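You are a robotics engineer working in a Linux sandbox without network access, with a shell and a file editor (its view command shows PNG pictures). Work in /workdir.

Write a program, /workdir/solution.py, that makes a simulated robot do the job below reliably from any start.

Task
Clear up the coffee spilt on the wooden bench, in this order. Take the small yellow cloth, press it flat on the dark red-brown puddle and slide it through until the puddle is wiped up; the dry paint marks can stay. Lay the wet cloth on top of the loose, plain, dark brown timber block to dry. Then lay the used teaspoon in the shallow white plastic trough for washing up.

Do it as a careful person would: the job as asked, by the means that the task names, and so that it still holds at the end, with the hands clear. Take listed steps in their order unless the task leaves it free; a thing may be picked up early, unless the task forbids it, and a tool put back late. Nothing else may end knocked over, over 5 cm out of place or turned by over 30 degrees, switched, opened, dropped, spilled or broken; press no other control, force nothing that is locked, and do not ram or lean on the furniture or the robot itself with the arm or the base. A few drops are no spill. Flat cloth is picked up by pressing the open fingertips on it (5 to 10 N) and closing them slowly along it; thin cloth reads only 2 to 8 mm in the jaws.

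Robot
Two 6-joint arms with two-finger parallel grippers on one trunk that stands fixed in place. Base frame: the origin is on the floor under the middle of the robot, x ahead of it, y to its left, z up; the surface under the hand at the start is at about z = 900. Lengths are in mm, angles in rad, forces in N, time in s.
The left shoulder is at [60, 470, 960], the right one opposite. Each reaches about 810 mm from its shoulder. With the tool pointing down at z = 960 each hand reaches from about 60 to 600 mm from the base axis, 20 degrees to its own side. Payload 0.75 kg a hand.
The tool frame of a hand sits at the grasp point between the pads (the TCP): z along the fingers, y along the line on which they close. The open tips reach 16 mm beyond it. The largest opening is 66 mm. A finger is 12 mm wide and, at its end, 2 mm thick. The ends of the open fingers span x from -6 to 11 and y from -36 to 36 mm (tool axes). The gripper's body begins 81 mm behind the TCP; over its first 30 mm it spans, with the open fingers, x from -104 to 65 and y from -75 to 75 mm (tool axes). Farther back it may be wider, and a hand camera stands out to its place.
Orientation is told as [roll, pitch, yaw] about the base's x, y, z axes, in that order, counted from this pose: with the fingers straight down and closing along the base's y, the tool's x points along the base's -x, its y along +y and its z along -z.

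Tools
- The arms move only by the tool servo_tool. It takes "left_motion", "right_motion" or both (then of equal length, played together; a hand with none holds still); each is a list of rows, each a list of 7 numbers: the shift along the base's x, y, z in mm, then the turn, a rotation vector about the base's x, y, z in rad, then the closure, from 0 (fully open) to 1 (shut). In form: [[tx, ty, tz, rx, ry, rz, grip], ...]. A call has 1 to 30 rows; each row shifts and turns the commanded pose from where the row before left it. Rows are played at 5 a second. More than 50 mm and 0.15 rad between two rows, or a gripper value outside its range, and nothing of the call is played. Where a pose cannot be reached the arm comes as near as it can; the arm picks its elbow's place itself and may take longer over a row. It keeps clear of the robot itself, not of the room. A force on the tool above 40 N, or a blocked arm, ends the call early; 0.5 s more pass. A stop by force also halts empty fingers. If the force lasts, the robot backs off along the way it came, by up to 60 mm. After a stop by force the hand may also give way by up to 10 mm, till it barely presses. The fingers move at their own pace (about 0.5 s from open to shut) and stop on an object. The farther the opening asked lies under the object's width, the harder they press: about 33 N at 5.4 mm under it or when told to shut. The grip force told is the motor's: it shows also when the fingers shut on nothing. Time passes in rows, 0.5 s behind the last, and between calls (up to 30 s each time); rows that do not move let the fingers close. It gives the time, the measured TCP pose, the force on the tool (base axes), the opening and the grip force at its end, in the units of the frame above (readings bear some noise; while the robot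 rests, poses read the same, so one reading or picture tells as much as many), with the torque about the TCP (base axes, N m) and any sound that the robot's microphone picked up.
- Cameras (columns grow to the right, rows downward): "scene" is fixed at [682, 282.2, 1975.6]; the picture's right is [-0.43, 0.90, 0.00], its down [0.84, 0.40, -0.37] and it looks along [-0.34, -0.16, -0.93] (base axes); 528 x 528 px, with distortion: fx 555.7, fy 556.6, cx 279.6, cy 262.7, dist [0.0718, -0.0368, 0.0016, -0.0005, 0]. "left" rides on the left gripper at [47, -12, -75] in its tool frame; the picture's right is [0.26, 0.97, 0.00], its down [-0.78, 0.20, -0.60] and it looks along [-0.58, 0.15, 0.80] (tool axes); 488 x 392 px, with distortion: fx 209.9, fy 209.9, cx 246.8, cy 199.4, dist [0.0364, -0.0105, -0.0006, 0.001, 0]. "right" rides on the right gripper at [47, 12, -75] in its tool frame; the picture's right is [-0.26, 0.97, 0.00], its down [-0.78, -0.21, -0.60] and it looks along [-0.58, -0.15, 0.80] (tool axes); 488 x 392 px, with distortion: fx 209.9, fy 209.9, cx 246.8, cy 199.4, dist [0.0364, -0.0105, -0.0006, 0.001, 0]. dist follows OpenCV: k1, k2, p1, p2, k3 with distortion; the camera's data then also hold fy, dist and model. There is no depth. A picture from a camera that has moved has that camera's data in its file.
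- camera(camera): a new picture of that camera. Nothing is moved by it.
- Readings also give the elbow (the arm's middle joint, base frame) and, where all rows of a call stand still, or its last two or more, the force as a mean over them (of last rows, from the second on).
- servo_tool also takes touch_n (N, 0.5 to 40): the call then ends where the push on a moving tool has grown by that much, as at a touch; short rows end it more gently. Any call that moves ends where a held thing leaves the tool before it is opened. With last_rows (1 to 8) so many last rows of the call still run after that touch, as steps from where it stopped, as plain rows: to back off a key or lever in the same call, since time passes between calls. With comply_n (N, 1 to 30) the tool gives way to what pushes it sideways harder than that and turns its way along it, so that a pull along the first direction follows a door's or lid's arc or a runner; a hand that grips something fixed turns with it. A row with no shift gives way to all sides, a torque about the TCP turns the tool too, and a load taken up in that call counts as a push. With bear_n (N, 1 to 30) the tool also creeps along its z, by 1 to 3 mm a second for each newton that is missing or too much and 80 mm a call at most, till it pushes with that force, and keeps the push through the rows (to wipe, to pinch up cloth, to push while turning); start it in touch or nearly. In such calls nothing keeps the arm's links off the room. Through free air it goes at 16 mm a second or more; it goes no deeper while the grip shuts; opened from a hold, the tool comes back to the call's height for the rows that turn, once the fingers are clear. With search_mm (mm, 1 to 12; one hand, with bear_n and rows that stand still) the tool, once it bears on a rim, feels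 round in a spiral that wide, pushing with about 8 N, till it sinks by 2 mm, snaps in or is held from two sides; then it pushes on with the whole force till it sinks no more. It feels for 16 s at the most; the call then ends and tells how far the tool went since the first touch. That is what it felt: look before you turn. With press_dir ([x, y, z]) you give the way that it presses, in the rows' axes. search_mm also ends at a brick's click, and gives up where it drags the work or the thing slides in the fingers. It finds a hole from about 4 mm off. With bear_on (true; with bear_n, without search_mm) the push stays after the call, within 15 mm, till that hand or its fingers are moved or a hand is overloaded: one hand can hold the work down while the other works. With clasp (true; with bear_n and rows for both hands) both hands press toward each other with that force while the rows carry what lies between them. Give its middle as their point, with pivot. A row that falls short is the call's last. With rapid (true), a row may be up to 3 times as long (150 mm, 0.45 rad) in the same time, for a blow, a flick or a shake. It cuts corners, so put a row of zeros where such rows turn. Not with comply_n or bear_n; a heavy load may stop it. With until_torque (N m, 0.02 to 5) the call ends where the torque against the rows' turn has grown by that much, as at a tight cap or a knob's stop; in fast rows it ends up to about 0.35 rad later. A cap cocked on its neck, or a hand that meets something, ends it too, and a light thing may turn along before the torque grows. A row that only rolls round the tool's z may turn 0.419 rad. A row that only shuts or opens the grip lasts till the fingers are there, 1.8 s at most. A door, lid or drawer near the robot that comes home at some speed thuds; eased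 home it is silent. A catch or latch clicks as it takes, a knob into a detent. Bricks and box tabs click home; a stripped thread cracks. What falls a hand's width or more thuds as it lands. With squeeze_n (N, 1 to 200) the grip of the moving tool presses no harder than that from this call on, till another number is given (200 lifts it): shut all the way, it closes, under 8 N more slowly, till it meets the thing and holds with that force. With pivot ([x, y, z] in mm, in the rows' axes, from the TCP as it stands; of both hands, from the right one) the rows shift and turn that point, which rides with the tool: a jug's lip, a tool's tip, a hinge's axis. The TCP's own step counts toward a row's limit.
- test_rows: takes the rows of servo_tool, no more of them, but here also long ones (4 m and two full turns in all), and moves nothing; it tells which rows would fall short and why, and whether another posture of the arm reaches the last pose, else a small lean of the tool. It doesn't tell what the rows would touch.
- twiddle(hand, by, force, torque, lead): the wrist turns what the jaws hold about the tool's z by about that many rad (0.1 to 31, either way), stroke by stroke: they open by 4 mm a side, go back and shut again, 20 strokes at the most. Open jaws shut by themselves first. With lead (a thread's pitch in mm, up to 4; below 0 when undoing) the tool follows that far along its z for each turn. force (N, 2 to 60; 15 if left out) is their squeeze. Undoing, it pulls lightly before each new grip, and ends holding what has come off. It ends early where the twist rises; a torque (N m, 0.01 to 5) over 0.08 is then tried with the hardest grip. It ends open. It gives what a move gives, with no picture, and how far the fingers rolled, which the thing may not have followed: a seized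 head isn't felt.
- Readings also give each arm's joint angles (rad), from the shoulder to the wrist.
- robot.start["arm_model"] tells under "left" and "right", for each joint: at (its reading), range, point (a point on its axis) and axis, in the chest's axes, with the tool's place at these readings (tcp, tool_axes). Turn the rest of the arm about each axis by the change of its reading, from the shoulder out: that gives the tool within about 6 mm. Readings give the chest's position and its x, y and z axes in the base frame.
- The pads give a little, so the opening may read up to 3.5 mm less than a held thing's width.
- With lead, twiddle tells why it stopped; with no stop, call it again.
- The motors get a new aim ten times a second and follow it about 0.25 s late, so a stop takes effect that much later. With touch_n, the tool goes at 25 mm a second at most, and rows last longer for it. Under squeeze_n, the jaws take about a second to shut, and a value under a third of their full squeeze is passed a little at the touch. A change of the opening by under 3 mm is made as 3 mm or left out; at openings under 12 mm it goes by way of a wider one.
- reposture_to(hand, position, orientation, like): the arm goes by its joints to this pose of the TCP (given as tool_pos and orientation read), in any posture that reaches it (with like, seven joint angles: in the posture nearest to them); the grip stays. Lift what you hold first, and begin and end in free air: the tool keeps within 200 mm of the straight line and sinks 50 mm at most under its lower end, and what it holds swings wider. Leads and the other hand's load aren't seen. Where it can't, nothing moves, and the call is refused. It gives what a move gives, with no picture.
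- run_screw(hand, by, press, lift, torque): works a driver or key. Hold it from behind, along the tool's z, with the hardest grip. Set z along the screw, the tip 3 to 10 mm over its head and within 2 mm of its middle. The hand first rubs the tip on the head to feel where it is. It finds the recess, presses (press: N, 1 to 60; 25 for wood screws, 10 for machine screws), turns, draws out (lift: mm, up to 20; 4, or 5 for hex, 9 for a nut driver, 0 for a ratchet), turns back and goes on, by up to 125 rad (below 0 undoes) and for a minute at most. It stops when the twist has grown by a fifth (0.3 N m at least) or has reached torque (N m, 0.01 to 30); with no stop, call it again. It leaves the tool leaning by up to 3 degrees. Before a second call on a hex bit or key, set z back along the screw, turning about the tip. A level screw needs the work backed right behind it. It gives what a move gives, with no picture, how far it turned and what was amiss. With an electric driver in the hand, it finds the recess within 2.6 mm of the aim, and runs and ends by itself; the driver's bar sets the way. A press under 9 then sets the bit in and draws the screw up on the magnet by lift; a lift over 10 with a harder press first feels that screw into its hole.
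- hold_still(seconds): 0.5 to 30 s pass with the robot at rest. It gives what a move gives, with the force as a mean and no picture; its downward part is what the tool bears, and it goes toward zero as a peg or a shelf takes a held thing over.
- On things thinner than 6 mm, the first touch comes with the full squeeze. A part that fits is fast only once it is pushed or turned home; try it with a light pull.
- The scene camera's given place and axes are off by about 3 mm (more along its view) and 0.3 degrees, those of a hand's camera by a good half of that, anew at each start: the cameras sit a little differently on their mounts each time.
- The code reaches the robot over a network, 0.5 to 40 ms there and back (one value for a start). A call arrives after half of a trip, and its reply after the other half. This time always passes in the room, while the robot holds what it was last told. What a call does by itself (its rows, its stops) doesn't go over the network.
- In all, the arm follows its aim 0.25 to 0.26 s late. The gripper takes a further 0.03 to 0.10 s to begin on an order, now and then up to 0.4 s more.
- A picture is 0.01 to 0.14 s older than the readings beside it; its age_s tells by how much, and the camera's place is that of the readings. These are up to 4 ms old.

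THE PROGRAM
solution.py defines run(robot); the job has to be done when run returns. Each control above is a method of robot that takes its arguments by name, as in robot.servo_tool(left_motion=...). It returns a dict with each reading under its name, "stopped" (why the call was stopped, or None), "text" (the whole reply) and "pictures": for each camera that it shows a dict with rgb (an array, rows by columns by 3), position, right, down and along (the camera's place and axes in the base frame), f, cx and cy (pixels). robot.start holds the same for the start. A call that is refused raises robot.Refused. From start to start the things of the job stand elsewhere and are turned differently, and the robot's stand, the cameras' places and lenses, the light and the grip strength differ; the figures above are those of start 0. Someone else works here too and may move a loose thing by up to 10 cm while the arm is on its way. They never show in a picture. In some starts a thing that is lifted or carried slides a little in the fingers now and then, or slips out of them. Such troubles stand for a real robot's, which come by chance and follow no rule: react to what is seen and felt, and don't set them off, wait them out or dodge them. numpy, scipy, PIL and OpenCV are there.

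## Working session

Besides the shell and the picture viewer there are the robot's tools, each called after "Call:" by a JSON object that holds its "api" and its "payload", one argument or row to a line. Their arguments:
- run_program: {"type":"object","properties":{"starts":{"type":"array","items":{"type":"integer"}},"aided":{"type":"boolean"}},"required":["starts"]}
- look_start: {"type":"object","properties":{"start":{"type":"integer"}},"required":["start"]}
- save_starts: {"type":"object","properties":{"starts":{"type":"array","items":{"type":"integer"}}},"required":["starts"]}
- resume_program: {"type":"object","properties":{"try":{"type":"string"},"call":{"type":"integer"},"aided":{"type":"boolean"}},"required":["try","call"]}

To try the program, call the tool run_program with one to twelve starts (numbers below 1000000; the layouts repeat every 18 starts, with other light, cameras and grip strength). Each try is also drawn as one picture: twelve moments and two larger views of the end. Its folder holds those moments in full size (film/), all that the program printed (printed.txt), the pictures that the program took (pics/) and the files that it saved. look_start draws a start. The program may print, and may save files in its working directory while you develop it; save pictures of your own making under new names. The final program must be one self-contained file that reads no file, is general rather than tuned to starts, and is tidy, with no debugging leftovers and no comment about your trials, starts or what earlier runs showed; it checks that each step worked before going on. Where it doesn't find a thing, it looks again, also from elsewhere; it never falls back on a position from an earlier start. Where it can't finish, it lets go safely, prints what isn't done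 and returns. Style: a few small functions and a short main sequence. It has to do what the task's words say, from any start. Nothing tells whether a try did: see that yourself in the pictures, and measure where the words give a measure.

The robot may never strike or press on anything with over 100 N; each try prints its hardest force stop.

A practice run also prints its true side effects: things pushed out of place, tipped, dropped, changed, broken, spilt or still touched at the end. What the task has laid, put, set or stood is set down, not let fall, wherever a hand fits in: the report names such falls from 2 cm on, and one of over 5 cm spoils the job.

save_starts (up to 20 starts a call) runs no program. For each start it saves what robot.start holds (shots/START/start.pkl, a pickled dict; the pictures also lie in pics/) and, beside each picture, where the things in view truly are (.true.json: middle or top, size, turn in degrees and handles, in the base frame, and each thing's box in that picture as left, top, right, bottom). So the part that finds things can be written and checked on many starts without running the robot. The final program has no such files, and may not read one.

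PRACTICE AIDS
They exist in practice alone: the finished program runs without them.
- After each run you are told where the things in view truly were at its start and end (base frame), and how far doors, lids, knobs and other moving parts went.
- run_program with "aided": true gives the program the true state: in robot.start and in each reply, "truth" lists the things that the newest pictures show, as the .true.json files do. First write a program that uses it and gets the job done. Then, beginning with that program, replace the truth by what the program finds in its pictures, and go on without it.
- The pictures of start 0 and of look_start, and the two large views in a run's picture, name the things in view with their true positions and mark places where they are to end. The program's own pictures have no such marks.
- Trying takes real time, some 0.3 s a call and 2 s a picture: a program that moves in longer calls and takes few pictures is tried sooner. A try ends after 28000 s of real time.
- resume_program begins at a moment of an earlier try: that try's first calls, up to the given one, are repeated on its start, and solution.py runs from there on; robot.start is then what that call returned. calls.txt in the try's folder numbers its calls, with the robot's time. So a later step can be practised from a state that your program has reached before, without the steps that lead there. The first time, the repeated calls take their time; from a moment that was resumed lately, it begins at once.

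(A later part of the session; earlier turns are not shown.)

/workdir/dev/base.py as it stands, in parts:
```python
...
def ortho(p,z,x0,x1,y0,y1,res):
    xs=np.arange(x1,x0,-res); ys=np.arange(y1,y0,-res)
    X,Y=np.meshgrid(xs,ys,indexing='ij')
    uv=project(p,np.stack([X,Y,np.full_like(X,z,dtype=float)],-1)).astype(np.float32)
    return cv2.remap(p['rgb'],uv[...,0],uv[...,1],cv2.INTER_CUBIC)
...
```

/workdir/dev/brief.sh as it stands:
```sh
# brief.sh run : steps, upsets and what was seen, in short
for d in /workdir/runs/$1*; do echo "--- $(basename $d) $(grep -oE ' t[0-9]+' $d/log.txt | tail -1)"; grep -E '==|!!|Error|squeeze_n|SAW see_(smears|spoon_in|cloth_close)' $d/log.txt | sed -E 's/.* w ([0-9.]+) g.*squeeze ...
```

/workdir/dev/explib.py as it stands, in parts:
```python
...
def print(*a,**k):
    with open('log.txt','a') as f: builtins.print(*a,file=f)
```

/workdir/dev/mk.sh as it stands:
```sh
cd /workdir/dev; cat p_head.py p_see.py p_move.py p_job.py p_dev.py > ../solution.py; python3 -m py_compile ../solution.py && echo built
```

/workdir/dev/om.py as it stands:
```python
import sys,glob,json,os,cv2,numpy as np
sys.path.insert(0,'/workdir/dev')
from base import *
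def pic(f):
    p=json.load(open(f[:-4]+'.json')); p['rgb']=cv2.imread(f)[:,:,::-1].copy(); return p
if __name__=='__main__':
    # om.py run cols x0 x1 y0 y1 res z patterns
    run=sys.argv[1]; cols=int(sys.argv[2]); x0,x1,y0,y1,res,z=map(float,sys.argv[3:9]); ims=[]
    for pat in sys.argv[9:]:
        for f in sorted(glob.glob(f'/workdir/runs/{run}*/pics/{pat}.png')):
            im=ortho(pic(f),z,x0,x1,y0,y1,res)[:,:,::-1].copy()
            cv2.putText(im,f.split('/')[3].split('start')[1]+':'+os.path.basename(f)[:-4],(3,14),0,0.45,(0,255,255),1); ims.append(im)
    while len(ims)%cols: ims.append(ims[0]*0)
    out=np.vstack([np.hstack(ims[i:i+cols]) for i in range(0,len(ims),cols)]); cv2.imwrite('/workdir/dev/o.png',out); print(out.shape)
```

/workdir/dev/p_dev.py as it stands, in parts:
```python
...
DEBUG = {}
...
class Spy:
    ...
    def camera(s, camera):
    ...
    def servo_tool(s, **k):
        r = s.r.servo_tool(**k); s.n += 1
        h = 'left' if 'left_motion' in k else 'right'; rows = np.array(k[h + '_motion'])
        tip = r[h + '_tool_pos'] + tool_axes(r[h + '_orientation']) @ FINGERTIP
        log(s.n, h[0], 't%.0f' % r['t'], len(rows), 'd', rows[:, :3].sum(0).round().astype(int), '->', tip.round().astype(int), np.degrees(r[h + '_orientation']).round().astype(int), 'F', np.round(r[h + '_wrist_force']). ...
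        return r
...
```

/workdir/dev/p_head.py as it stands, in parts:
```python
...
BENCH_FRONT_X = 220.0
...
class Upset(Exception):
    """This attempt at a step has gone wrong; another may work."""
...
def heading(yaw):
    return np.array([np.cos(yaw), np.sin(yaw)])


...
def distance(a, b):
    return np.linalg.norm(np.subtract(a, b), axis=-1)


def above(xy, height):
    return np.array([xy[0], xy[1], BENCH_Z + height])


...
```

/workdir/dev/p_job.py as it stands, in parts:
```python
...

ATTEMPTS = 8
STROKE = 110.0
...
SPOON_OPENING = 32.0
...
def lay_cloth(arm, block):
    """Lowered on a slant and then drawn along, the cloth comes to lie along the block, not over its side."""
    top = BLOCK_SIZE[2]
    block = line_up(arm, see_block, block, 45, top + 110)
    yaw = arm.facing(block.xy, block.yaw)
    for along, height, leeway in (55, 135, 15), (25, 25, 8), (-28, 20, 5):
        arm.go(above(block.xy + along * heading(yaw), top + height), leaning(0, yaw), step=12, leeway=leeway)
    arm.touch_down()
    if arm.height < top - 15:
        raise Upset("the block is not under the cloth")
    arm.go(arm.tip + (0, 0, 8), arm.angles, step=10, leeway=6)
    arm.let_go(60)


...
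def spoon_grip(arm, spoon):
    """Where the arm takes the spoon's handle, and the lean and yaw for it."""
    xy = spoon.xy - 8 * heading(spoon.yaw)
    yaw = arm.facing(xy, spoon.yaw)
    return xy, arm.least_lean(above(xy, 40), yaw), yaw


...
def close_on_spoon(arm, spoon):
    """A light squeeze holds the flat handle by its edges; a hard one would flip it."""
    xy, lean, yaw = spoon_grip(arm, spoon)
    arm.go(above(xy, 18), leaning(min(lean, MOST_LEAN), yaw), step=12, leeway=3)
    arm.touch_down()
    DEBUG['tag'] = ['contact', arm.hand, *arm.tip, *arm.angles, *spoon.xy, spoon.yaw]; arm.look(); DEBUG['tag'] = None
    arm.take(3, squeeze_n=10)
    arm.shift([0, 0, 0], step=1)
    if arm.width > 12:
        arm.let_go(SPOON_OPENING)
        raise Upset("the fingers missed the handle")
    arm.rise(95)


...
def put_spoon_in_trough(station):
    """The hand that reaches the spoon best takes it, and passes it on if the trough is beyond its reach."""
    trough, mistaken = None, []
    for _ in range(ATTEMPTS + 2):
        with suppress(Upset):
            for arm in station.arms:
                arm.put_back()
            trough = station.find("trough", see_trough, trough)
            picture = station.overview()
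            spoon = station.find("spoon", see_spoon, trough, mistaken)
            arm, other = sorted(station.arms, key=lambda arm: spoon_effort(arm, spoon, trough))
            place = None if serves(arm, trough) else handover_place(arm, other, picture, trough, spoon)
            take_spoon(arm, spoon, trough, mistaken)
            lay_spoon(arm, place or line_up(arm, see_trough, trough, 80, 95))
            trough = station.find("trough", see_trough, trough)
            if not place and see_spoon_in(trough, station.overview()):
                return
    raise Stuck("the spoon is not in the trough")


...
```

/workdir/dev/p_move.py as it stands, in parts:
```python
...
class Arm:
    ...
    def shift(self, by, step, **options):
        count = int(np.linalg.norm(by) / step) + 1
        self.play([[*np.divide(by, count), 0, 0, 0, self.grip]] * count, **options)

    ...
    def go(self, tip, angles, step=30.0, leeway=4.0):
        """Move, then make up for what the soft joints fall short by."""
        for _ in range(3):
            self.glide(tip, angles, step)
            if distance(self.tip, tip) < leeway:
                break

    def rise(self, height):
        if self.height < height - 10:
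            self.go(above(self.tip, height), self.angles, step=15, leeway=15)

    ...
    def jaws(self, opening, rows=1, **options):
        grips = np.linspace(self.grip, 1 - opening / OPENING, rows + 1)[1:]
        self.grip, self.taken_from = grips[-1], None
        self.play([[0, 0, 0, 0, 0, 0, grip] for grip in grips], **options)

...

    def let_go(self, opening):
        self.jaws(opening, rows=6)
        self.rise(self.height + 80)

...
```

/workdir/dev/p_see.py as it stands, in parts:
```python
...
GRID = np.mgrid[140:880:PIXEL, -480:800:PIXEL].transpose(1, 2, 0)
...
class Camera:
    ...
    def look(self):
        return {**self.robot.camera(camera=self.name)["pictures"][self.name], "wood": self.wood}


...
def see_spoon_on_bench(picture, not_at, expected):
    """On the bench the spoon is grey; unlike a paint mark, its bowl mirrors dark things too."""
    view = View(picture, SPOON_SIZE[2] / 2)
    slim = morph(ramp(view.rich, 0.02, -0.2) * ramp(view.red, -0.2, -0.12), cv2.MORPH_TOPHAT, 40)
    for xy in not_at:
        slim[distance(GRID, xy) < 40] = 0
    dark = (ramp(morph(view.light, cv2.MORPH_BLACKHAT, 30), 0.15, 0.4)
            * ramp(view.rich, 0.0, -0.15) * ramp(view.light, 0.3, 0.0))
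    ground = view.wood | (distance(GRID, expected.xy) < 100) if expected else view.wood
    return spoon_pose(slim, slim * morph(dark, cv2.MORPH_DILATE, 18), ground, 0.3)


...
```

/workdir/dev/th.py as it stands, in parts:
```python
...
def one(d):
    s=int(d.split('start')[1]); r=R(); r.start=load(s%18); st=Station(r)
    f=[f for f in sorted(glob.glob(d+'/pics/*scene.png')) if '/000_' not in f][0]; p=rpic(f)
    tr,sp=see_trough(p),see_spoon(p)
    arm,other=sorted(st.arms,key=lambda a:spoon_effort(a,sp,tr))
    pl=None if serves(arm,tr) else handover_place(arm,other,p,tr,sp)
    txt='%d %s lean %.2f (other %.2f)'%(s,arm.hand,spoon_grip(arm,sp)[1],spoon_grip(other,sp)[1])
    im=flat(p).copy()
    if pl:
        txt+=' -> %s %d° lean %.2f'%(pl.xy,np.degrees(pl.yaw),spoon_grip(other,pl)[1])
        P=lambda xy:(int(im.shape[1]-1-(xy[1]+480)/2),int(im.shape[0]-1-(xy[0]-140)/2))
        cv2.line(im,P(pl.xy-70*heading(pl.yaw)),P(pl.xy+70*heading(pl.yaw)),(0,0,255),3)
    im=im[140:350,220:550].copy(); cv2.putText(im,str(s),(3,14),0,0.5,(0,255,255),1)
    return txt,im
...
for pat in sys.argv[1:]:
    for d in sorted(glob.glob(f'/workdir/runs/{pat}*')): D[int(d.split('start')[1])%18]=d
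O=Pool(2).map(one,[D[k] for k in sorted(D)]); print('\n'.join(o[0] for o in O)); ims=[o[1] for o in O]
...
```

View /workdir/dev/m.png

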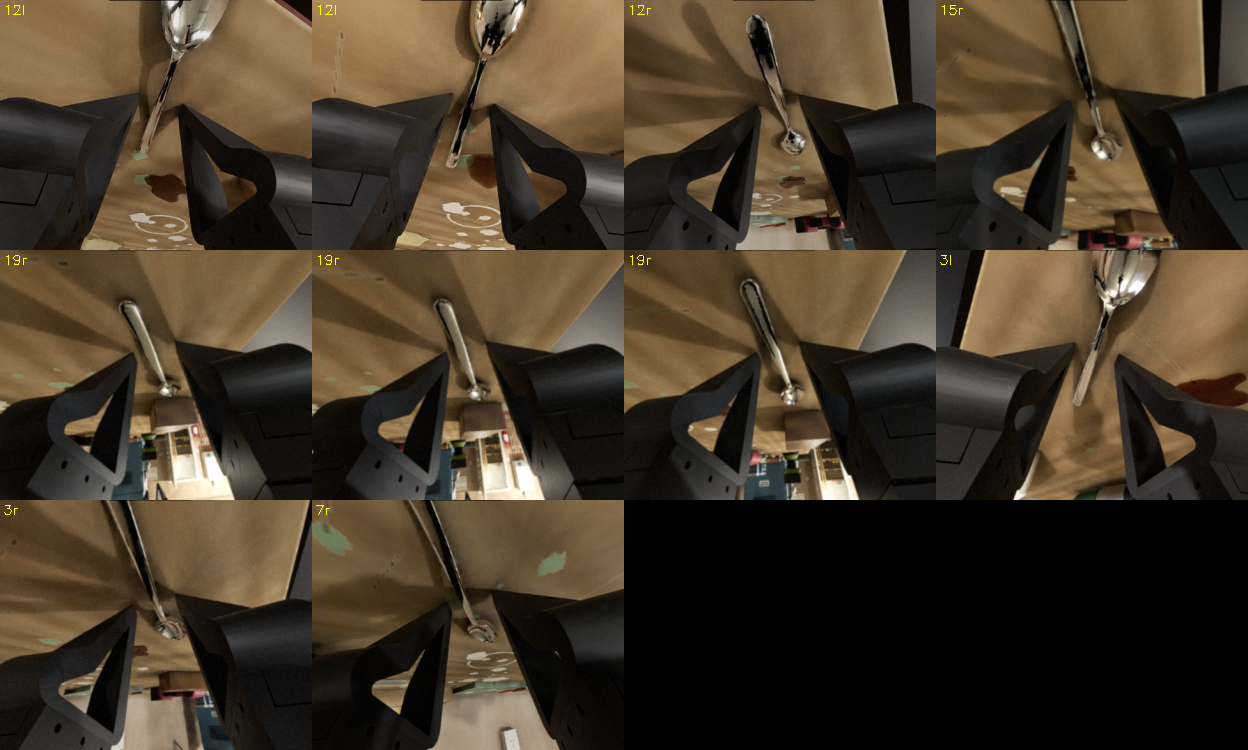

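```bash
cd /workdir/dev; for s in 12 19; do grep -B4 -A4 "STOP" ../runs/018_start$s/log.txt | grep -vE "PIC" | cut -c1-125; grep "TRUE spoon" ../runs/018_start$s/log.txt | tr -s ' ' | tr '\n' ';'; echo; done; for s in 15 7; do grep -B9 "UPSET" ../runs/018_start$s/log.txt | grep -vE "PIC" | cut -c1-125;  grep "TRUE spoon" ../runs/018_start$s/log.txt | tr -s ' ' | tr '\n' ';'; echo; done
```

```text
16 l t35 6 d [0 0 0] -> [296 198 900] [ 0  0 12] F [ 0 -1  8] w 32.0 g 0.1 bear_n=1 
18 l t38 3 d [0 0 0] -> [297 200 899] [ 0  0 12] F [-2  3  4] w 6.0 g 12.1 squeeze_n=10 
19 l t39 1 d [0 0 0] -> [297 200 899] [ 0  0 12] F [-2  2  5] w 6.0 g 12.4 
20 l t41 7 d [ 0  0 96] -> [297 200 981] [ 2  1 12] F [ 2 -3  3] w 0.0 g 25.6 STOP stopped in row 7 (left hand): the held thi
!! UPSET the fingers are empty
21 l t42 2 d [ 0  0 29] -> [ 296  200 1002] [ 3  2 12] F [-2  0 -9] w 0.0 g 26.0 
22 l t46 18 d [ 30 498 119] -> [ 328  692 1130] [-2  0 40] F [ -9  -9 -13] w 0.0 g 26.1 
 TRUE spoon [281, 189, 907] -173.0 0 ; TRUE spoon [325, 186, 908] -169.0 176 ; TRUE spoon [297, 96, 908] 63.0 176 ; TRUE spoon [287, -97, 997] -14.0 92 ; TRUE spoon [361, -143, 911] -8.0 18 ;
17 r t36 6 d [0 0 0] -> [301  99 897] [ -1 -24 108] F [ -6 -12   6] w 32.4 g 0.7 bear_n=1 
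19 r t39 3 d [0 0 0] -> [298 101 897] [ -1 -24 108] F [0 1 8] w 6.5 g 20.4 squeeze_n=10 
20 r t40 1 d [0 0 0] -> [298 101 897] [ -1 -24 108] F [0 2 8] w 6.5 g 21.0 
21 r t42 7 d [ 0  0 98] -> [298  99 960] [  0 -23 108] F [-12 -22  -7] w 0.0 g 0.0 STOP stopped in row 6 (right hand): the he
!! UPSET the fingers are empty
22 r t43 4 d [ 0  0 50] -> [ 299  100 1006] [ -1 -24 109] F [-3 -5  0] w 0.0 g 0.0 
23 r t50 27 d [  31 -793  114] -> [ 327 -693 1122] [  0   0 -40] F [ -9   9 -12] w 0.0 g 0.1 
--
39 r t85 6 d [0 0 0] -> [298  92 897] [  0 -21 109] F [2 4 9] w 31.0 g 0.3 bear_n=1 
41 r t87 3 d [0 0 0] -> [296  93 897] [  0 -21 108] F [-12 -22   0] w 6.5 g 24.5 squeeze_n=10 
42 r t88 1 d [0 0 0] -> [296  93 897] [  0 -21 108] F [-12 -21   1] w 6.5 g 24.5 
43 r t91 7 d [ 0  0 98] -> [298  95 995] [ -1 -22 109] F [3 5 4] w 0.0 g 0.0 STOP stopped in row 7 (right hand): the held thi
!! UPSET the fingers are empty
44 r t91 1 d [ 0  0 15] -> [ 296   93 1001] [ -1 -22 109] F [-1 -3  1] w 0.0 g 0.0 
45 r t98 27 d [  33 -788  119] -> [ 327 -693 1125] [ -1   0 -39] F [-10   9 -12] w 0.0 g 0.1 
 TRUE spoon [292, 136, 907] 106.0 0 ; TRUE spoon [289, 130, 907] 104.0 0 ; TRUE spoon [284, 113, 907] 96.0 13 ; TRUE spoon [282, -93, 986] 11.0 26 ; TRUE spoon [303, -118, 995] 10.0 25 ; TRUE spoon [379, -108, 911] 6.0 0 ;
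7 r t19 26 d [ -98  755 -135] -> [232  57 989] [  0 -30  72] F [ -4 -16  -3] w 66.0 g 0.1 
   SAW see_spoon [264. 134.] 72° h0 a1624 0.67
9 r t22 1 d [0 0 0] -> [232  59 989] [  0 -30  72] F [ -2 -10  -2] w 32.0 g 0.0 
10 r t23 2 d [ 14  20 -12] -> [241  76 977] [  0 -21  72] F [ -8 -19  -5] w 32.0 g 0.0 
11 r t24 2 d [ 10  17 -45] -> [253  90 930] [  0 -20  72] F [ -8 -20  -2] w 32.0 g 0.0 
      TRUE spoon [292, 73, 907] 72.0 4 
   SAW see_spoon [288.  68.] 72° h0 a1624 0.60
!! UPSET the spoon has been moved
 TRUE spoon [264, 138, 907] 72.0 0 ; TRUE spoon [292, 73, 907] 72.0 4 ; TRUE spoon [292, 73, 907] 72.0 5 ; TRUE spoon [338, -276, 996] 76.0 16 ; TRUE spoon [347, -200, 911] 78.0 0 ;
   SAW see_spoon [402. -26.] 44° h0 a1648 0.67
9 r t22 1 d [0 0 0] -> [ 372  -64 1015] [  0 -10  52] F [ -8 -12  -4] w 32.0 g 0.1 
10 r t23 2 d [  9  17 -26] -> [380 -49 990] [ 0 -1 44] F [-16 -22 -10] w 32.0 g 0.0 
11 r t24 2 d [  0   2 -48] -> [380 -47 933] [ 0  0 44] F [13 16  5] w 32.0 g 0.0 
12 r t25 1 d [ 0 -1  9] -> [379 -47 933] [ 0 -1 44] F [18 24  4] w 32.0 g 0.1 
13 r t26 1 d [0 0 9] -> [378 -48 938] [ 0  0 44] F [-1 -4 -9] w 32.0 g 0.1 
      TRUE spoon [399, 63, 907] 52.0 18 
   SAW see_spoon [474. -38.] 204° h0 a1636 0.39
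!! UPSET the spoon has been moved
 TRUE spoon [399, -35, 907] 49.0 0 ; TRUE spoon [399, 63, 907] 52.0 18 ; TRUE spoon [288, -309, 1011] 38.0 89 ; TRUE spoon [340, -260, 911] 26.0 13 ;
```

```bash
cd /workdir/dev; cat > ../solution.py <<'E'
import numpy as np
def run(robot):
    def show(r):
        c = robot.camera(camera='right')
        t = [x for x in c.get('truth') or [] if x['name']=='teaspoon']
        print(r['t'], r['right_tool_pos'], r['right_width'], r['right_grasp_force'], r['stopped'], [(x['centre'],x['yaw'],x['tilt']) for x in t])
    show(robot.start)
    for k in range(10):
        r = robot.servo_tool(right_motion=[[0,0,12,0,0,0,1]]); show(r)
        if r['stopped']: break
E
```

```text
(no output)
```

Call:
{"api": "resume_program", "payload": {
  "try": "018_start19",
  "call": 42,
  "aided": true
}}

```text
start 19: the program ran to its end; ended at 93 s after 11 calls; force stops 0; side effects: teaspoon was let fall 2 cm into its place; picture: runs/019_start19/film.png
truly, at the start (base frame, mm): tack cloth middle [721.0, 172.0, 902.0], its own corners [[766.0, 214.0, 901.0], [762.0, 216.0, 902.0], [762.0, 213.0, 903.0], [765.0, 212.0, 904.0]], 28% lying open; dark timber offcut middle [273.0, 330.0, 922.0], turned -95.0 degrees; teaspoon middle [292.0, 136.0, 907.0], turned 106.0 degrees; paste trough top [366.0, -94.0, 904.0], turned -165.0 degrees; green cordless driver chuck middle [540.0, 25.0, 932.0], turned to 0.0 degrees (shut 0.0, open 360.0); paste trough middle [366.0, -94.0, 925.0], turned -165.0 degrees
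truly, at the end (base frame, mm): tack cloth middle [721.0, 172.0, 902.0], its own corners [[766.0, 214.0, 901.0], [762.0, 216.0, 902.0], [762.0, 213.0, 903.0], [765.0, 212.0, 904.0]], 28% lying open; dark timber offcut middle [273.0, 330.0, 922.0], turned -95.0 degrees; teaspoon middle [285.0, 117.0, 907.0], turned 96.0 degrees; paste trough middle [366.0, -94.0, 925.0], turned -165.0 degrees; green cordless driver chuck middle [540.0, 25.0, 932.0], turned to 0.0 degrees (shut 0.0, open 360.0); cordless heat gun middle [579.0, 780.0, 932.0], turned 90.0 degrees; green cordless driver trigger middle [595.0, -70.0, 932.0], slid to -0.0 (shut 0.0, open 9.0); green cordless driver middle [604.0, -78.0, 932.0], turned 90.0 degrees; tool battery middle [701.0, 725.0, 932.0], turned 90.0 degrees
truly, parts that move: green cordless driver chuck turns from 0 (shut) to 360 (open) degrees: 0 at the start, 0 to 0 on the way, 0 at the end; green cordless driver trigger slides from 0 (shut) to 9 (open) mm: -0 at the start, -0 to -0 on the way, -0 at the end; battery release latch turns from 0 (shut) to 13 (open) degrees: -0 at the start, -0 to -0 on the way, -0 at the end
88.1 [297.3, 89.8, 913.2] 6.5 24.2 None [([285.0, 130.0, 907.0], 101.0, 14)]
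88.9 [297.2, 88.4, 917.3] 6.5 24.3 None [([285.0, 128.0, 911.0], 102.0, 14)]
89.7 [296.3, 87.9, 924.9] 6.5 24.4 None [([284.0, 128.0, 919.0], 102.0, 13)]
90.4 [296.3, 88.4, 936.0] 6.5 24.8 None [([283.0, 128.0, 930.0], 102.0, 13)]
91.2 [296.9, 89.2, 949.1] 6.5 24.7 None [([284.0, 129.0, 943.0], 102.0, 13)]
92.8 [297.8, 88.5, 964.9] 0.0 12.8 stopped in row 1 (right hand): the held thing left the tool; the commanded pose is now the measured one [([285.0, 117.0, 907.0], 96.0, 18)]
```

```bash
cd /workdir/dev; python3 - <<'E'
s=open('p_move.py').read()
s=s.replace('''    def let_go(self, opening):
        self.jaws(opening, rows=6)
''','''    def let_go(self, opening, gap=1):
        """Come just off the ground first: fingers that bear on it would drag it along as they open."""
        height = self.height + gap
        for _ in range(10):
            if self.height < height:
                self.shift([0, 0, 4], step=5)
        self.jaws(opening, rows=6)
''')
open('p_move.py','w').write(s)
s=open('p_job.py').read()
s=s.replace('''    arm.go(arm.tip + (0, 0, 8), arm.angles, step=10, leeway=6)
    arm.let_go(60)''','''    arm.let_go(60, gap=4)''')
s=s.replace("    DEBUG['tag'] = ['contact', arm.hand, *arm.tip, *arm.angles, *spoon.xy, spoon.yaw]; arm.look(); DEBUG['tag'] = None\n","")
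s=s.replace("xy = spoon.xy - 8 * heading(spoon.yaw)","xy = spoon.xy - 12 * heading(spoon.yaw)")
s=s.replace('''        arm.let_go(SPOON_OPENING)
        raise Upset("the fingers missed the handle")
    arm.rise(95)
''','''        arm.let_go(SPOON_OPENING)
        raise Upset("the fingers missed the handle")
    arm.go(above((max(xy[0], BENCH_FRONT_X + 80), xy[1]), 95), arm.angles, step=15, leeway=15)
''')
s=s.replace("range(ATTEMPTS + 2)","range(2 * ATTEMPTS)").replace("ATTEMPTS = 8","ATTEMPTS = 6")
open('p_job.py','w').write(s)
s=open('p_see.py').read()
s=s.replace("(distance(GRID, expected.xy) < 100)","(distance(GRID, expected.xy + 47 * heading(expected.yaw)) < 50)")
open('p_see.py','w').write(s)
E
sh mk.sh
```

```text
built
```

Call:
{"api": "run_program", "payload": {
  "starts": [19,4,6,11,13,14],
  "aided": true
}}

```text
start 19: the program ran to its end; ended at 235 s after 115 calls; force stops 0; side effects: none; picture: runs/020_start19/film.png
truly, at the start (base frame, mm): tack cloth middle [721.0, 172.0, 902.0], its own corners [[766.0, 214.0, 901.0], [762.0, 216.0, 902.0], [762.0, 213.0, 903.0], [765.0, 212.0, 904.0]], 28% lying open; dark timber offcut middle [273.0, 330.0, 922.0], turned -95.0 degrees; teaspoon middle [292.0, 136.0, 907.0], turned 106.0 degrees; paste trough top [366.0, -94.0, 904.0], turned -165.0 degrees; green cordless driver chuck middle [540.0, 25.0, 932.0], turned to 0.0 degrees (shut 0.0, open 360.0); paste trough middle [366.0, -94.0, 925.0], turned -165.0 degrees
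truly, at the end (base frame, mm): tack cloth middle [278.0, 341.0, 951.0], its own corners [[277.0, 344.0, 946.0], [295.0, 354.0, 945.0], [329.0, 344.0, 943.0], [330.0, 336.0, 943.0]], 23% lying open; dark timber offcut middle [273.0, 330.0, 922.0], turned -95.0 degrees; teaspoon middle [378.0, -103.0, 911.0], turned 18.0 degrees; paste trough top [368.0, -103.0, 904.0], turned -164.0 degrees; work glove middle [670.0, -880.0, 938.0]; work glove middle [680.0, -824.0, 923.0]
truly, parts that move: green cordless driver chuck turns from 0 (shut) to 360 (open) degrees: 0 at the start, 0 to 0 on the way, 0 at the end; left brass screw slides from 0 (shut) to 25 (open) mm: 0 at the start, 0 to 0 on the way, 0 at the end; second brass screw slides from 0 (shut) to 25 (open) mm: 0 at the start, 0 to 0 on the way, 0 at the end; third brass screw slides from 0 (shut) to 25 (open) mm: 0 at the start, 0 to 0 on the way, 0 at the end; battery release latch turns from 0 (shut) to 13 (open) degrees: -0 at the start, -0 to -0 on the way, -0 at the end; green cordless driver trigger slides from 0 (shut) to 9 (open) mm: -0 at the start, -0 to -0 on the way, -0 at the end; battery release latch turns from 0 (shut) to 13 (open) degrees: -0 at the start, -0 to -0 on the way, -0 at the end; battery release latch turns from 0 (shut) to 13 (open) degrees: -0 at the start, -0 to -0 on the way, -0 at the end

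start 4: the program ran to its end; ended at 337 s after 164 calls; force stops 0; side effects: none; picture: runs/020_start4/film.png
truly, at the start (base frame, mm): tack cloth middle [721.0, 122.0, 902.0], its own corners [[766.0, 164.0, 901.0], [762.0, 166.0, 902.0], [762.0, 163.0, 903.0], [765.0, 162.0, 904.0]], 28% lying open; dark timber offcut middle [343.0, 436.0, 922.0], turned -64.0 degrees; teaspoon middle [275.0, 180.0, 907.0], turned 54.0 degrees; paste trough top [316.0, -146.0, 904.0], turned 178.0 degrees; cordless heat gun middle [579.0, 730.0, 932.0], turned 90.0 degrees; paste trough middle [316.0, -146.0, 925.0], turned 178.0 degrees
truly, at the end (base frame, mm): tack cloth middle [334.0, 475.0, 955.0], its own corners [[359.0, 398.0, 946.0], [331.0, 473.0, 950.0], [358.0, 465.0, 955.0], [323.0, 440.0, 946.0]], 25% lying open; dark timber offcut middle [343.0, 436.0, 922.0], turned -64.0 degrees; teaspoon middle [318.0, -151.0, 911.0], turned -3.0 degrees; paste trough top [316.0, -146.0, 904.0], turned 178.0 degrees; cordless heat gun middle [579.0, 730.0, 932.0], turned 90.0 degrees; tool battery middle [701.0, 675.0, 932.0], turned 90.0 degrees
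truly, parts that move: left brass screw slides from 0 (shut) to 25 (open) mm: 0 at the start, 0 to 0 on the way, 0 at the end; green cordless driver chuck turns from 0 (shut) to 360 (open) degrees: 0 at the start, 0 to 0 on the way, 0 at the end; battery release latch turns from 0 (shut) to 13 (open) degrees: -0 at the start, -0 to -0 on the way, -0 at the end; green cordless driver trigger slides from 0 (shut) to 9 (open) mm: -0 at the start, -0 to -0 on the way, -0 at the end; third brass screw slides from 0 (shut) to 25 (open) mm: 0 at the start, 0 to 0 on the way, 0 at the end; battery release latch turns from 0 (shut) to 13 (open) degrees: -0 at the start, -0 to -0 on the way, -0 at the end; battery release latch turns from 0 (shut) to 13 (open) degrees: -0 at the start, -0 to -0 on the way, -0 at the end

start 6: the program ran to its end; ended at 233 s after 109 calls; force stops 0; side effects: none; picture: runs/020_start6/film.png
truly, at the start (base frame, mm): tack cloth middle [721.0, 121.0, 902.0], its own corners [[766.0, 164.0, 901.0], [762.0, 165.0, 902.0], [762.0, 163.0, 903.0], [765.0, 161.0, 904.0]], 28% lying open; dark timber offcut middle [480.0, 447.0, 922.0], turned 53.0 degrees; teaspoon middle [255.0, 1.0, 907.0], turned -70.0 degrees; paste trough top [310.0, -192.0, 904.0], turned 180.0 degrees; paste trough middle [310.0, -192.0, 925.0], turned 180.0 degrees; green cordless driver chuck middle [540.0, -26.0, 932.0], turned to 0.0 degrees (shut 0.0, open 360.0); green cordless driver middle [604.0, -128.0, 932.0], turned 90.0 degrees; green cordless driver trigger middle [595.0, -120.0, 932.0], slid to -0.0 (shut 0.0, open 9.0)
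truly, at the end (base frame, mm): tack cloth middle [478.0, 447.0, 952.0], its own corners [[453.0, 481.0, 944.0], [435.0, 474.0, 940.0], [441.0, 478.0, 945.0], [447.0, 483.0, 949.0]], 20% lying open; dark timber offcut middle [480.0, 447.0, 922.0], turned 53.0 degrees; teaspoon middle [286.0, -199.0, 911.0], turned 179.0 degrees; paste trough top [309.0, -193.0, 904.0], turned 180.0 degrees; cordless heat gun middle [579.0, 730.0, 932.0], turned 90.0 degrees; cordless heat gun trigger middle [570.0, 690.0, 932.0], slid to -0.0 (shut 0.0, open 9.0); paint tin lid middle [560.0, 935.0, 1010.0], turned -90.0 degrees; sage paint tin middle [560.0, 935.0, 953.0], turned -90.0 degrees; tool battery middle [702.0, 675.0, 932.0], turned 90.0 degrees
truly, parts that move: green cordless driver chuck turns from 0 (shut) to 360 (open) degrees: 0 at the start, 0 to 0 on the way, 0 at the end; green cordless driver trigger slides from 0 (shut) to 9 (open) mm: -0 at the start, -0 to -0 on the way, -0 at the end; cordless heat gun trigger slides from 0 (shut) to 9 (open) mm: -0 at the start, -0 to -0 on the way, -0 at the end; left brass screw slides from 0 (shut) to 25 (open) mm: 0 at the start, 0 to 0 on the way, 0 at the end; second brass screw slides from 0 (shut) to 25 (open) mm: 0 at the start, 0 to 0 on the way, 0 at the end; third brass screw slides from 0 (shut) to 25 (open) mm: 0 at the start, 0 to 0 on the way, 0 at the end; rusty screw slides from 0 (shut) to 25 (open) mm: 25 at the start, 25 to 25 on the way, 25 at the end; battery release latch turns from 0 (shut) to 13 (open) degrees: -0 at the start, -0 to -0 on the way, -0 at the end

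start 11: the program ran to its end; ended at 238 s after 120 calls; force stops 0; side effects: none; picture: runs/020_start11/film.png
truly, at the start (base frame, mm): tack cloth middle [721.0, 122.0, 902.0], its own corners [[766.0, 164.0, 901.0], [762.0, 166.0, 902.0], [762.0, 163.0, 903.0], [765.0, 162.0, 904.0]], 28% lying open; dark timber offcut middle [373.0, 316.0, 922.0], turned -15.0 degrees; teaspoon middle [288.0, 111.0, 907.0], turned 109.0 degrees; paste trough top [316.0, -211.0, 904.0], turned -91.0 degrees; paste trough middle [316.0, -211.0, 925.0], turned -91.0 degrees; green cordless driver chuck middle [540.0, -25.0, 932.0], turned to 0.0 degrees (shut 0.0, open 360.0); green cordless driver middle [604.0, -128.0, 932.0], turned 90.0 degrees; green cordless driver trigger middle [595.0, -120.0, 932.0], slid to -0.0 (shut 0.0, open 9.0)
truly, at the end (base frame, mm): tack cloth middle [376.0, 323.0, 951.0], its own corners [[397.0, 353.0, 939.0], [381.0, 381.0, 938.0], [390.0, 378.0, 951.0], [400.0, 363.0, 963.0]], 25% lying open; dark timber offcut middle [373.0, 316.0, 922.0], turned -15.0 degrees; teaspoon middle [325.0, -199.0, 911.0], turned 87.0 degrees; paste trough top [316.0, -211.0, 904.0], turned -91.0 degrees; cordless heat gun middle [579.0, 730.0, 932.0], turned 90.0 degrees; cordless heat gun trigger middle [570.0, 690.0, 932.0], slid to -0.0 (shut 0.0, open 9.0); tool battery middle [701.0, 675.0, 932.0], turned 90.0 degrees
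truly, parts that move: green cordless driver chuck turns from 0 (shut) to 360 (open) degrees: 0 at the start, 0 to 0 on the way, 0 at the end; green cordless driver trigger slides from 0 (shut) to 9 (open) mm: -0 at the start, -0 to -0 on the way, -0 at the end; cordless heat gun trigger slides from 0 (shut) to 9 (open) mm: -0 at the start, -0 to -0 on the way, -0 at the end; left brass screw slides from 0 (shut) to 25 (open) mm: 0 at the start, 0 to 0 on the way, 0 at the end; second brass screw slides from 0 (shut) to 25 (open) mm: 0 at the start, 0 to 0 on the way, 0 at the end; third brass screw slides from 0 (shut) to 25 (open) mm: 0 at the start, 0 to 0 on the way, 0 at the end; battery release latch turns from 0 (shut) to 13 (open) degrees: -0 at the start, -0 to -0 on the way, -0 at the end; green cordless driver direction switch turns from -12 (shut) to 12 (open) degrees: -12 at the start, -12 to -12 on the way, -12 at the end

start 13: the program ran to its end; ended at 303 s after 150 calls; force stops 0; side effects: none; picture: runs/020_start13/film.png
truly, at the start (base frame, mm): tack cloth middle [721.0, 222.0, 902.0], its own corners [[766.0, 264.0, 901.0], [762.0, 266.0, 902.0], [762.0, 263.0, 903.0], [765.0, 262.0, 904.0]], 28% lying open; dark timber offcut middle [350.0, 500.0, 922.0], turned -13.0 degrees; teaspoon middle [317.0, 142.0, 907.0], turned -81.0 degrees; paste trough top [318.0, -149.0, 904.0], turned -68.0 degrees; paste trough middle [318.0, -149.0, 925.0], turned -68.0 degrees; green cordless driver chuck middle [540.0, 75.0, 932.0], turned to 0.0 degrees (shut 0.0, open 360.0)
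truly, at the end (base frame, mm): tack cloth middle [341.0, 503.0, 956.0], its own corners [[322.0, 492.0, 946.0], [327.0, 495.0, 945.0], [330.0, 548.0, 943.0], [339.0, 550.0, 942.0]], 18% lying open; dark timber offcut middle [350.0, 500.0, 922.0], turned -13.0 degrees; teaspoon middle [329.0, -169.0, 911.0], turned -67.0 degrees; paste trough top [317.0, -149.0, 904.0], turned -68.0 degrees; cordless heat gun middle [579.0, 830.0, 932.0], turned 90.0 degrees; work glove middle [670.0, -830.0, 938.0]; work glove middle [680.0, -774.0, 923.0]
truly, parts that move: green cordless driver chuck turns from 0 (shut) to 360 (open) degrees: 0 at the start, 0 to 0 on the way, 0 at the end; left brass screw slides from 0 (shut) to 25 (open) mm: 0 at the start, 0 to 0 on the way, 0 at the end; second brass screw slides from 0 (shut) to 25 (open) mm: 0 at the start, 0 to 0 on the way, 0 at the end; battery release latch turns from 0 (shut) to 13 (open) degrees: -0 at the start, -0 to -0 on the way, -0 at the end; green cordless driver trigger slides from 0 (shut) to 9 (open) mm: -0 at the start, -0 to -0 on the way, -0 at the end; third brass screw slides from 0 (shut) to 25 (open) mm: 0 at the start, 0 to 0 on the way, 0 at the end; green cordless driver direction switch turns from -12 (shut) to 12 (open) degrees: -12 at the start, -12 to -12 on the way, -12 at the end; battery release latch turns from 0 (shut) to 13 (open) degrees: -0 at the start, -0 to -0 on the way, -0 at the end

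start 14: the program ran to its end; ended at 288 s after 136 calls; force stops 0; side effects: none; picture: runs/020_start14/film.png
truly, at the start (base frame, mm): tack cloth middle [721.0, 121.0, 902.0], its own corners [[766.0, 164.0, 901.0], [762.0, 165.0, 902.0], [762.0, 163.0, 903.0], [765.0, 161.0, 904.0]], 28% lying open; dark timber offcut middle [428.0, 338.0, 922.0], turned 66.0 degrees; teaspoon middle [272.0, 12.0, 907.0], turned 4.0 degrees; paste trough top [345.0, -194.0, 904.0], turned -167.0 degrees; paste trough middle [345.0, -194.0, 925.0], turned -167.0 degrees; green cordless driver chuck middle [540.0, -26.0, 932.0], turned to 0.0 degrees (shut 0.0, open 360.0); green cordless driver middle [604.0, -128.0, 932.0], turned 90.0 degrees; green cordless driver trigger middle [595.0, -120.0, 932.0], slid to -0.0 (shut 0.0, open 9.0)
truly, at the end (base frame, mm): tack cloth middle [428.0, 338.0, 952.0], its own corners [[430.0, 355.0, 945.0], [400.0, 353.0, 946.0], [384.0, 356.0, 941.0], [384.0, 361.0, 942.0]], 19% lying open; dark timber offcut middle [428.0, 338.0, 922.0], turned 66.0 degrees; teaspoon middle [348.0, -191.0, 911.0], turned 36.0 degrees; paste trough top [345.0, -194.0, 904.0], turned -167.0 degrees; cordless heat gun middle [579.0, 730.0, 932.0], turned 90.0 degrees; paint tin lid middle [560.0, 935.0, 1010.0], turned -90.0 degrees; sage paint tin middle [560.0, 935.0, 953.0], turned -90.0 degrees; tool battery middle [702.0, 675.0, 932.0], turned 90.0 degrees
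truly, parts that move: green cordless driver chuck turns from 0 (shut) to 360 (open) degrees: 0 at the start, 0 to 0 on the way, 0 at the end; green cordless driver trigger slides from 0 (shut) to 9 (open) mm: -0 at the start, -0 to -0 on the way, -0 at the end; left brass screw slides from 0 (shut) to 25 (open) mm: 0 at the start, 0 to 0 on the way, 0 at the end; second brass screw slides from 0 (shut) to 25 (open) mm: 0 at the start, 0 to 0 on the way, 0 at the end; third brass screw slides from 0 (shut) to 25 (open) mm: 0 at the start, 0 to 0 on the way, 0 at the end; rusty screw slides from 0 (shut) to 25 (open) mm: 25 at the start, 25 to 25 on the way, 25 at the end; battery release latch turns from 0 (shut) to 13 (open) degrees: -0 at the start, -0 to -0 on the way, -0 at the end; green cordless driver direction switch turns from -12 (shut) to 12 (open) degrees: -12 at the start, -12 to -12 on the way, -12 at the end
```

```bash
cd /workdir/dev; sh brief.sh 020; cat > ends.py <<'E'
import sys,glob,cv2,numpy as np
from lib import *
from base import ortho
# last scene picture of each try, laid flat over the work area
ims=[]
for pat in sys.argv[1:]:
  for d in sorted(glob.glob(f'/workdir/runs/{pat}*')):
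    f=sorted(glob.glob(d+'/pics/*scene.png'))[-1]
    im=ortho(pic(f),905,200,600,-340,600,1.6)[:,:,::-1].copy(); cv2.putText(im,d.split('/')[-1],(3,14),0,0.5,(0,255,255),1); ims.append(im)
while len(ims)%3: ims.append(ims[0]*0)
cv2.imwrite('m.png',np.vstack([np.hstack(ims[i:i+3]) for i in range(0,len(ims),3)]))
E
python3 ends.py 020
```

```text
--- 020_start11  t237
take_cloth;cloth_close [706. 112.] 0.51;cloth_close [704. 110.] 0.31;w=2.8;wipe;smears None 0.00;lay_cloth;take_spoon;close_on_spoon;w=6.8;lay_spoon;spoon_in [ 330. -218.] 0.42;
--- 020_start13  t302
take_cloth;cloth_close [728. 216.] 0.88;cloth_close [728. 216.] 0.85;w=6.6;wipe;smears None 0.00;lay_cloth;take_spoon;close_on_spoon;w=5.4;lay_spoon;take_spoon;close_on_spoon;w=6.5;lay_spoon;spoon_in [ 336. -166.] 0.47;
--- 020_start14  t286
take_cloth;cloth_close [718. 116.] 0.61;w=3.6;wipe;smears None 0.00;lay_cloth;take_spoon;spoon_in [ 376. -190.] 0.42;!! UPSET the spoon has been moved;take_spoon;close_on_spoon;w=6.1;!! UPSET the fingers are empty;take_spoon;close_on_spoon;w=5.9;lay_spoon;spoon_in [ 346. -188.] 0.39;
--- 020_start19  t234
take_cloth;cloth_close [718. 166.] 0.62;cloth_close [720. 164.] 0.70;w=3.2;wipe;smears None 0.00;lay_cloth;take_spoon;close_on_spoon;w=6.8;lay_spoon;spoon_in [362. -92.] 0.28;
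--- 020_start4  t335
take_cloth;cloth_close [720. 126.] 0.73;w=2.3;wipe;smears None 0.00;lay_cloth;take_cloth;cloth_close [318. 418.] 0.72;w=4.7;lay_cloth;take_spoon;close_on_spoon;w=5.9;lay_spoon;take_spoon;close_on_spoon;w=5.9;lay_spoon;spoon_in [ 324. -150.] 0.47;
--- 020_start6  t232
take_cloth;cloth_close [714. 118.] 0.61;w=3.2;wipe;smears None 0.00;lay_cloth;take_spoon;close_on_spoon;w=6.2;lay_spoon;spoon_in [ 306. -206.] 0.42;
```

View /workdir/dev/m.png

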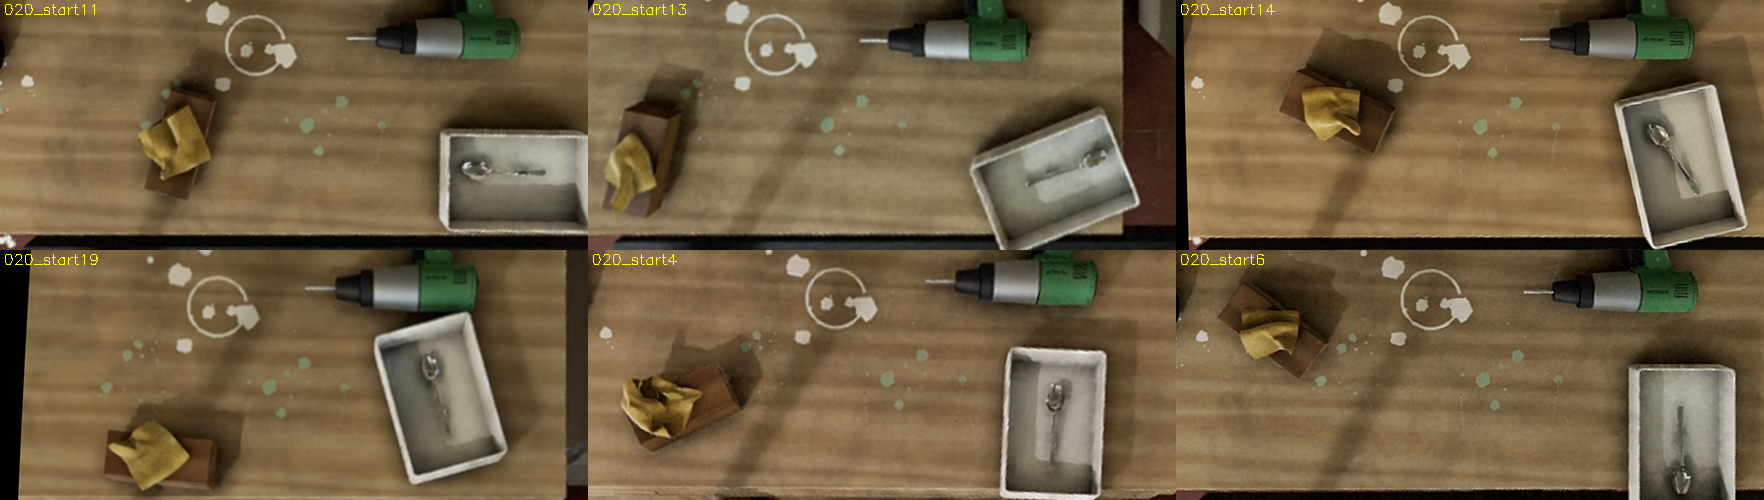

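```bash
cd /workdir/dev; ls; wc -l p_*.py; cat mk.sh; cat p_head.py
```

```text
base.py
brief.sh
e1.py
e2.py
e3.py
e4.py
e5.py
e6.py
e7.py
e8.py
ends.py
explib.py
fm.py
lib.py
m.png
mk.sh
mont.py
o.png
o1.png
om.py
p_dev.py
p_head.py
p_job.py
p_move.py
p_see.py
p_see_old.py
scenes0.png
scenes1.png
scenes2.png
sh.py
sp.py
stats.py
t1.py
t2.py
t3.py
t4.py
t5.py
t6.py
t7.py
tc.py
tc2.py
tc3.py
th.py
tin.py
tk.py
trun.py
ts.sh
tsee.py
tsp.py
vb.py
vd.py
   57 p_dev.py
   63 p_head.py
  256 p_job.py
  200 p_move.py
  227 p_see.py
  148 p_see_old.py
  951 total
cd /workdir/dev; cat p_head.py p_see.py p_move.py p_job.py p_dev.py > ../solution.py; python3 -m py_compile ../solution.py && echo built
"""Wipe up the coffee with the cloth, lay the cloth on the block, lay the spoon in the trough.

Lengths are in mm and angles in rad, in the robot's base frame; heights count from the bench.
"""
from collections import namedtuple
from contextlib import suppress

import cv2
import numpy as np
from scipy.spatial.transform import Rotation

BENCH_Z = 900.0
BENCH_FRONT_X = 220.0
BLOCK_SIZE = np.array([160.0, 70.0, 45.0])
TROUGH_SIZE = np.array([225.0, 150.0, 50.0])
SPOON_SIZE = np.array([140.0, 29.0, 14.0])

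Thing = namedtuple("Thing", "xy yaw outline height", defaults=(None, 0.0))


class Upset(Exception):
    """This attempt at a step has gone wrong; another may work."""


class Stuck(Exception):
    """A step cannot be finished."""


def heading(yaw):
    return np.array([np.cos(yaw), np.sin(yaw)])


def wrap(angle, period=2 * np.pi):
    return (angle + period / 2) % period - period / 2


def distance(a, b):
    return np.linalg.norm(np.subtract(a, b), axis=-1)


def above(xy, height):
    return np.array([xy[0], xy[1], BENCH_Z + height])


def own_axes(thing, xy):
    """Where xy lies along and across a thing, from its middle."""
    return (xy - thing.xy) @ np.array([heading(thing.yaw), heading(thing.yaw + np.pi / 2)]).T


def within(thing, size, xy):
    return (abs(own_axes(thing, xy)) <= size[:2] / 2).all(-1)


def footprints(*things):
    return np.vstack([np.empty((0, 2))] + [thing.outline for thing in things if thing])


def clearance(line, length, points):
    """How far a stretch of a line stays from the nearest of the points."""
    along, across = own_axes(line, points).T
    return np.hypot(np.maximum(abs(along) - length / 2, 0), across).min(initial=1000)
```

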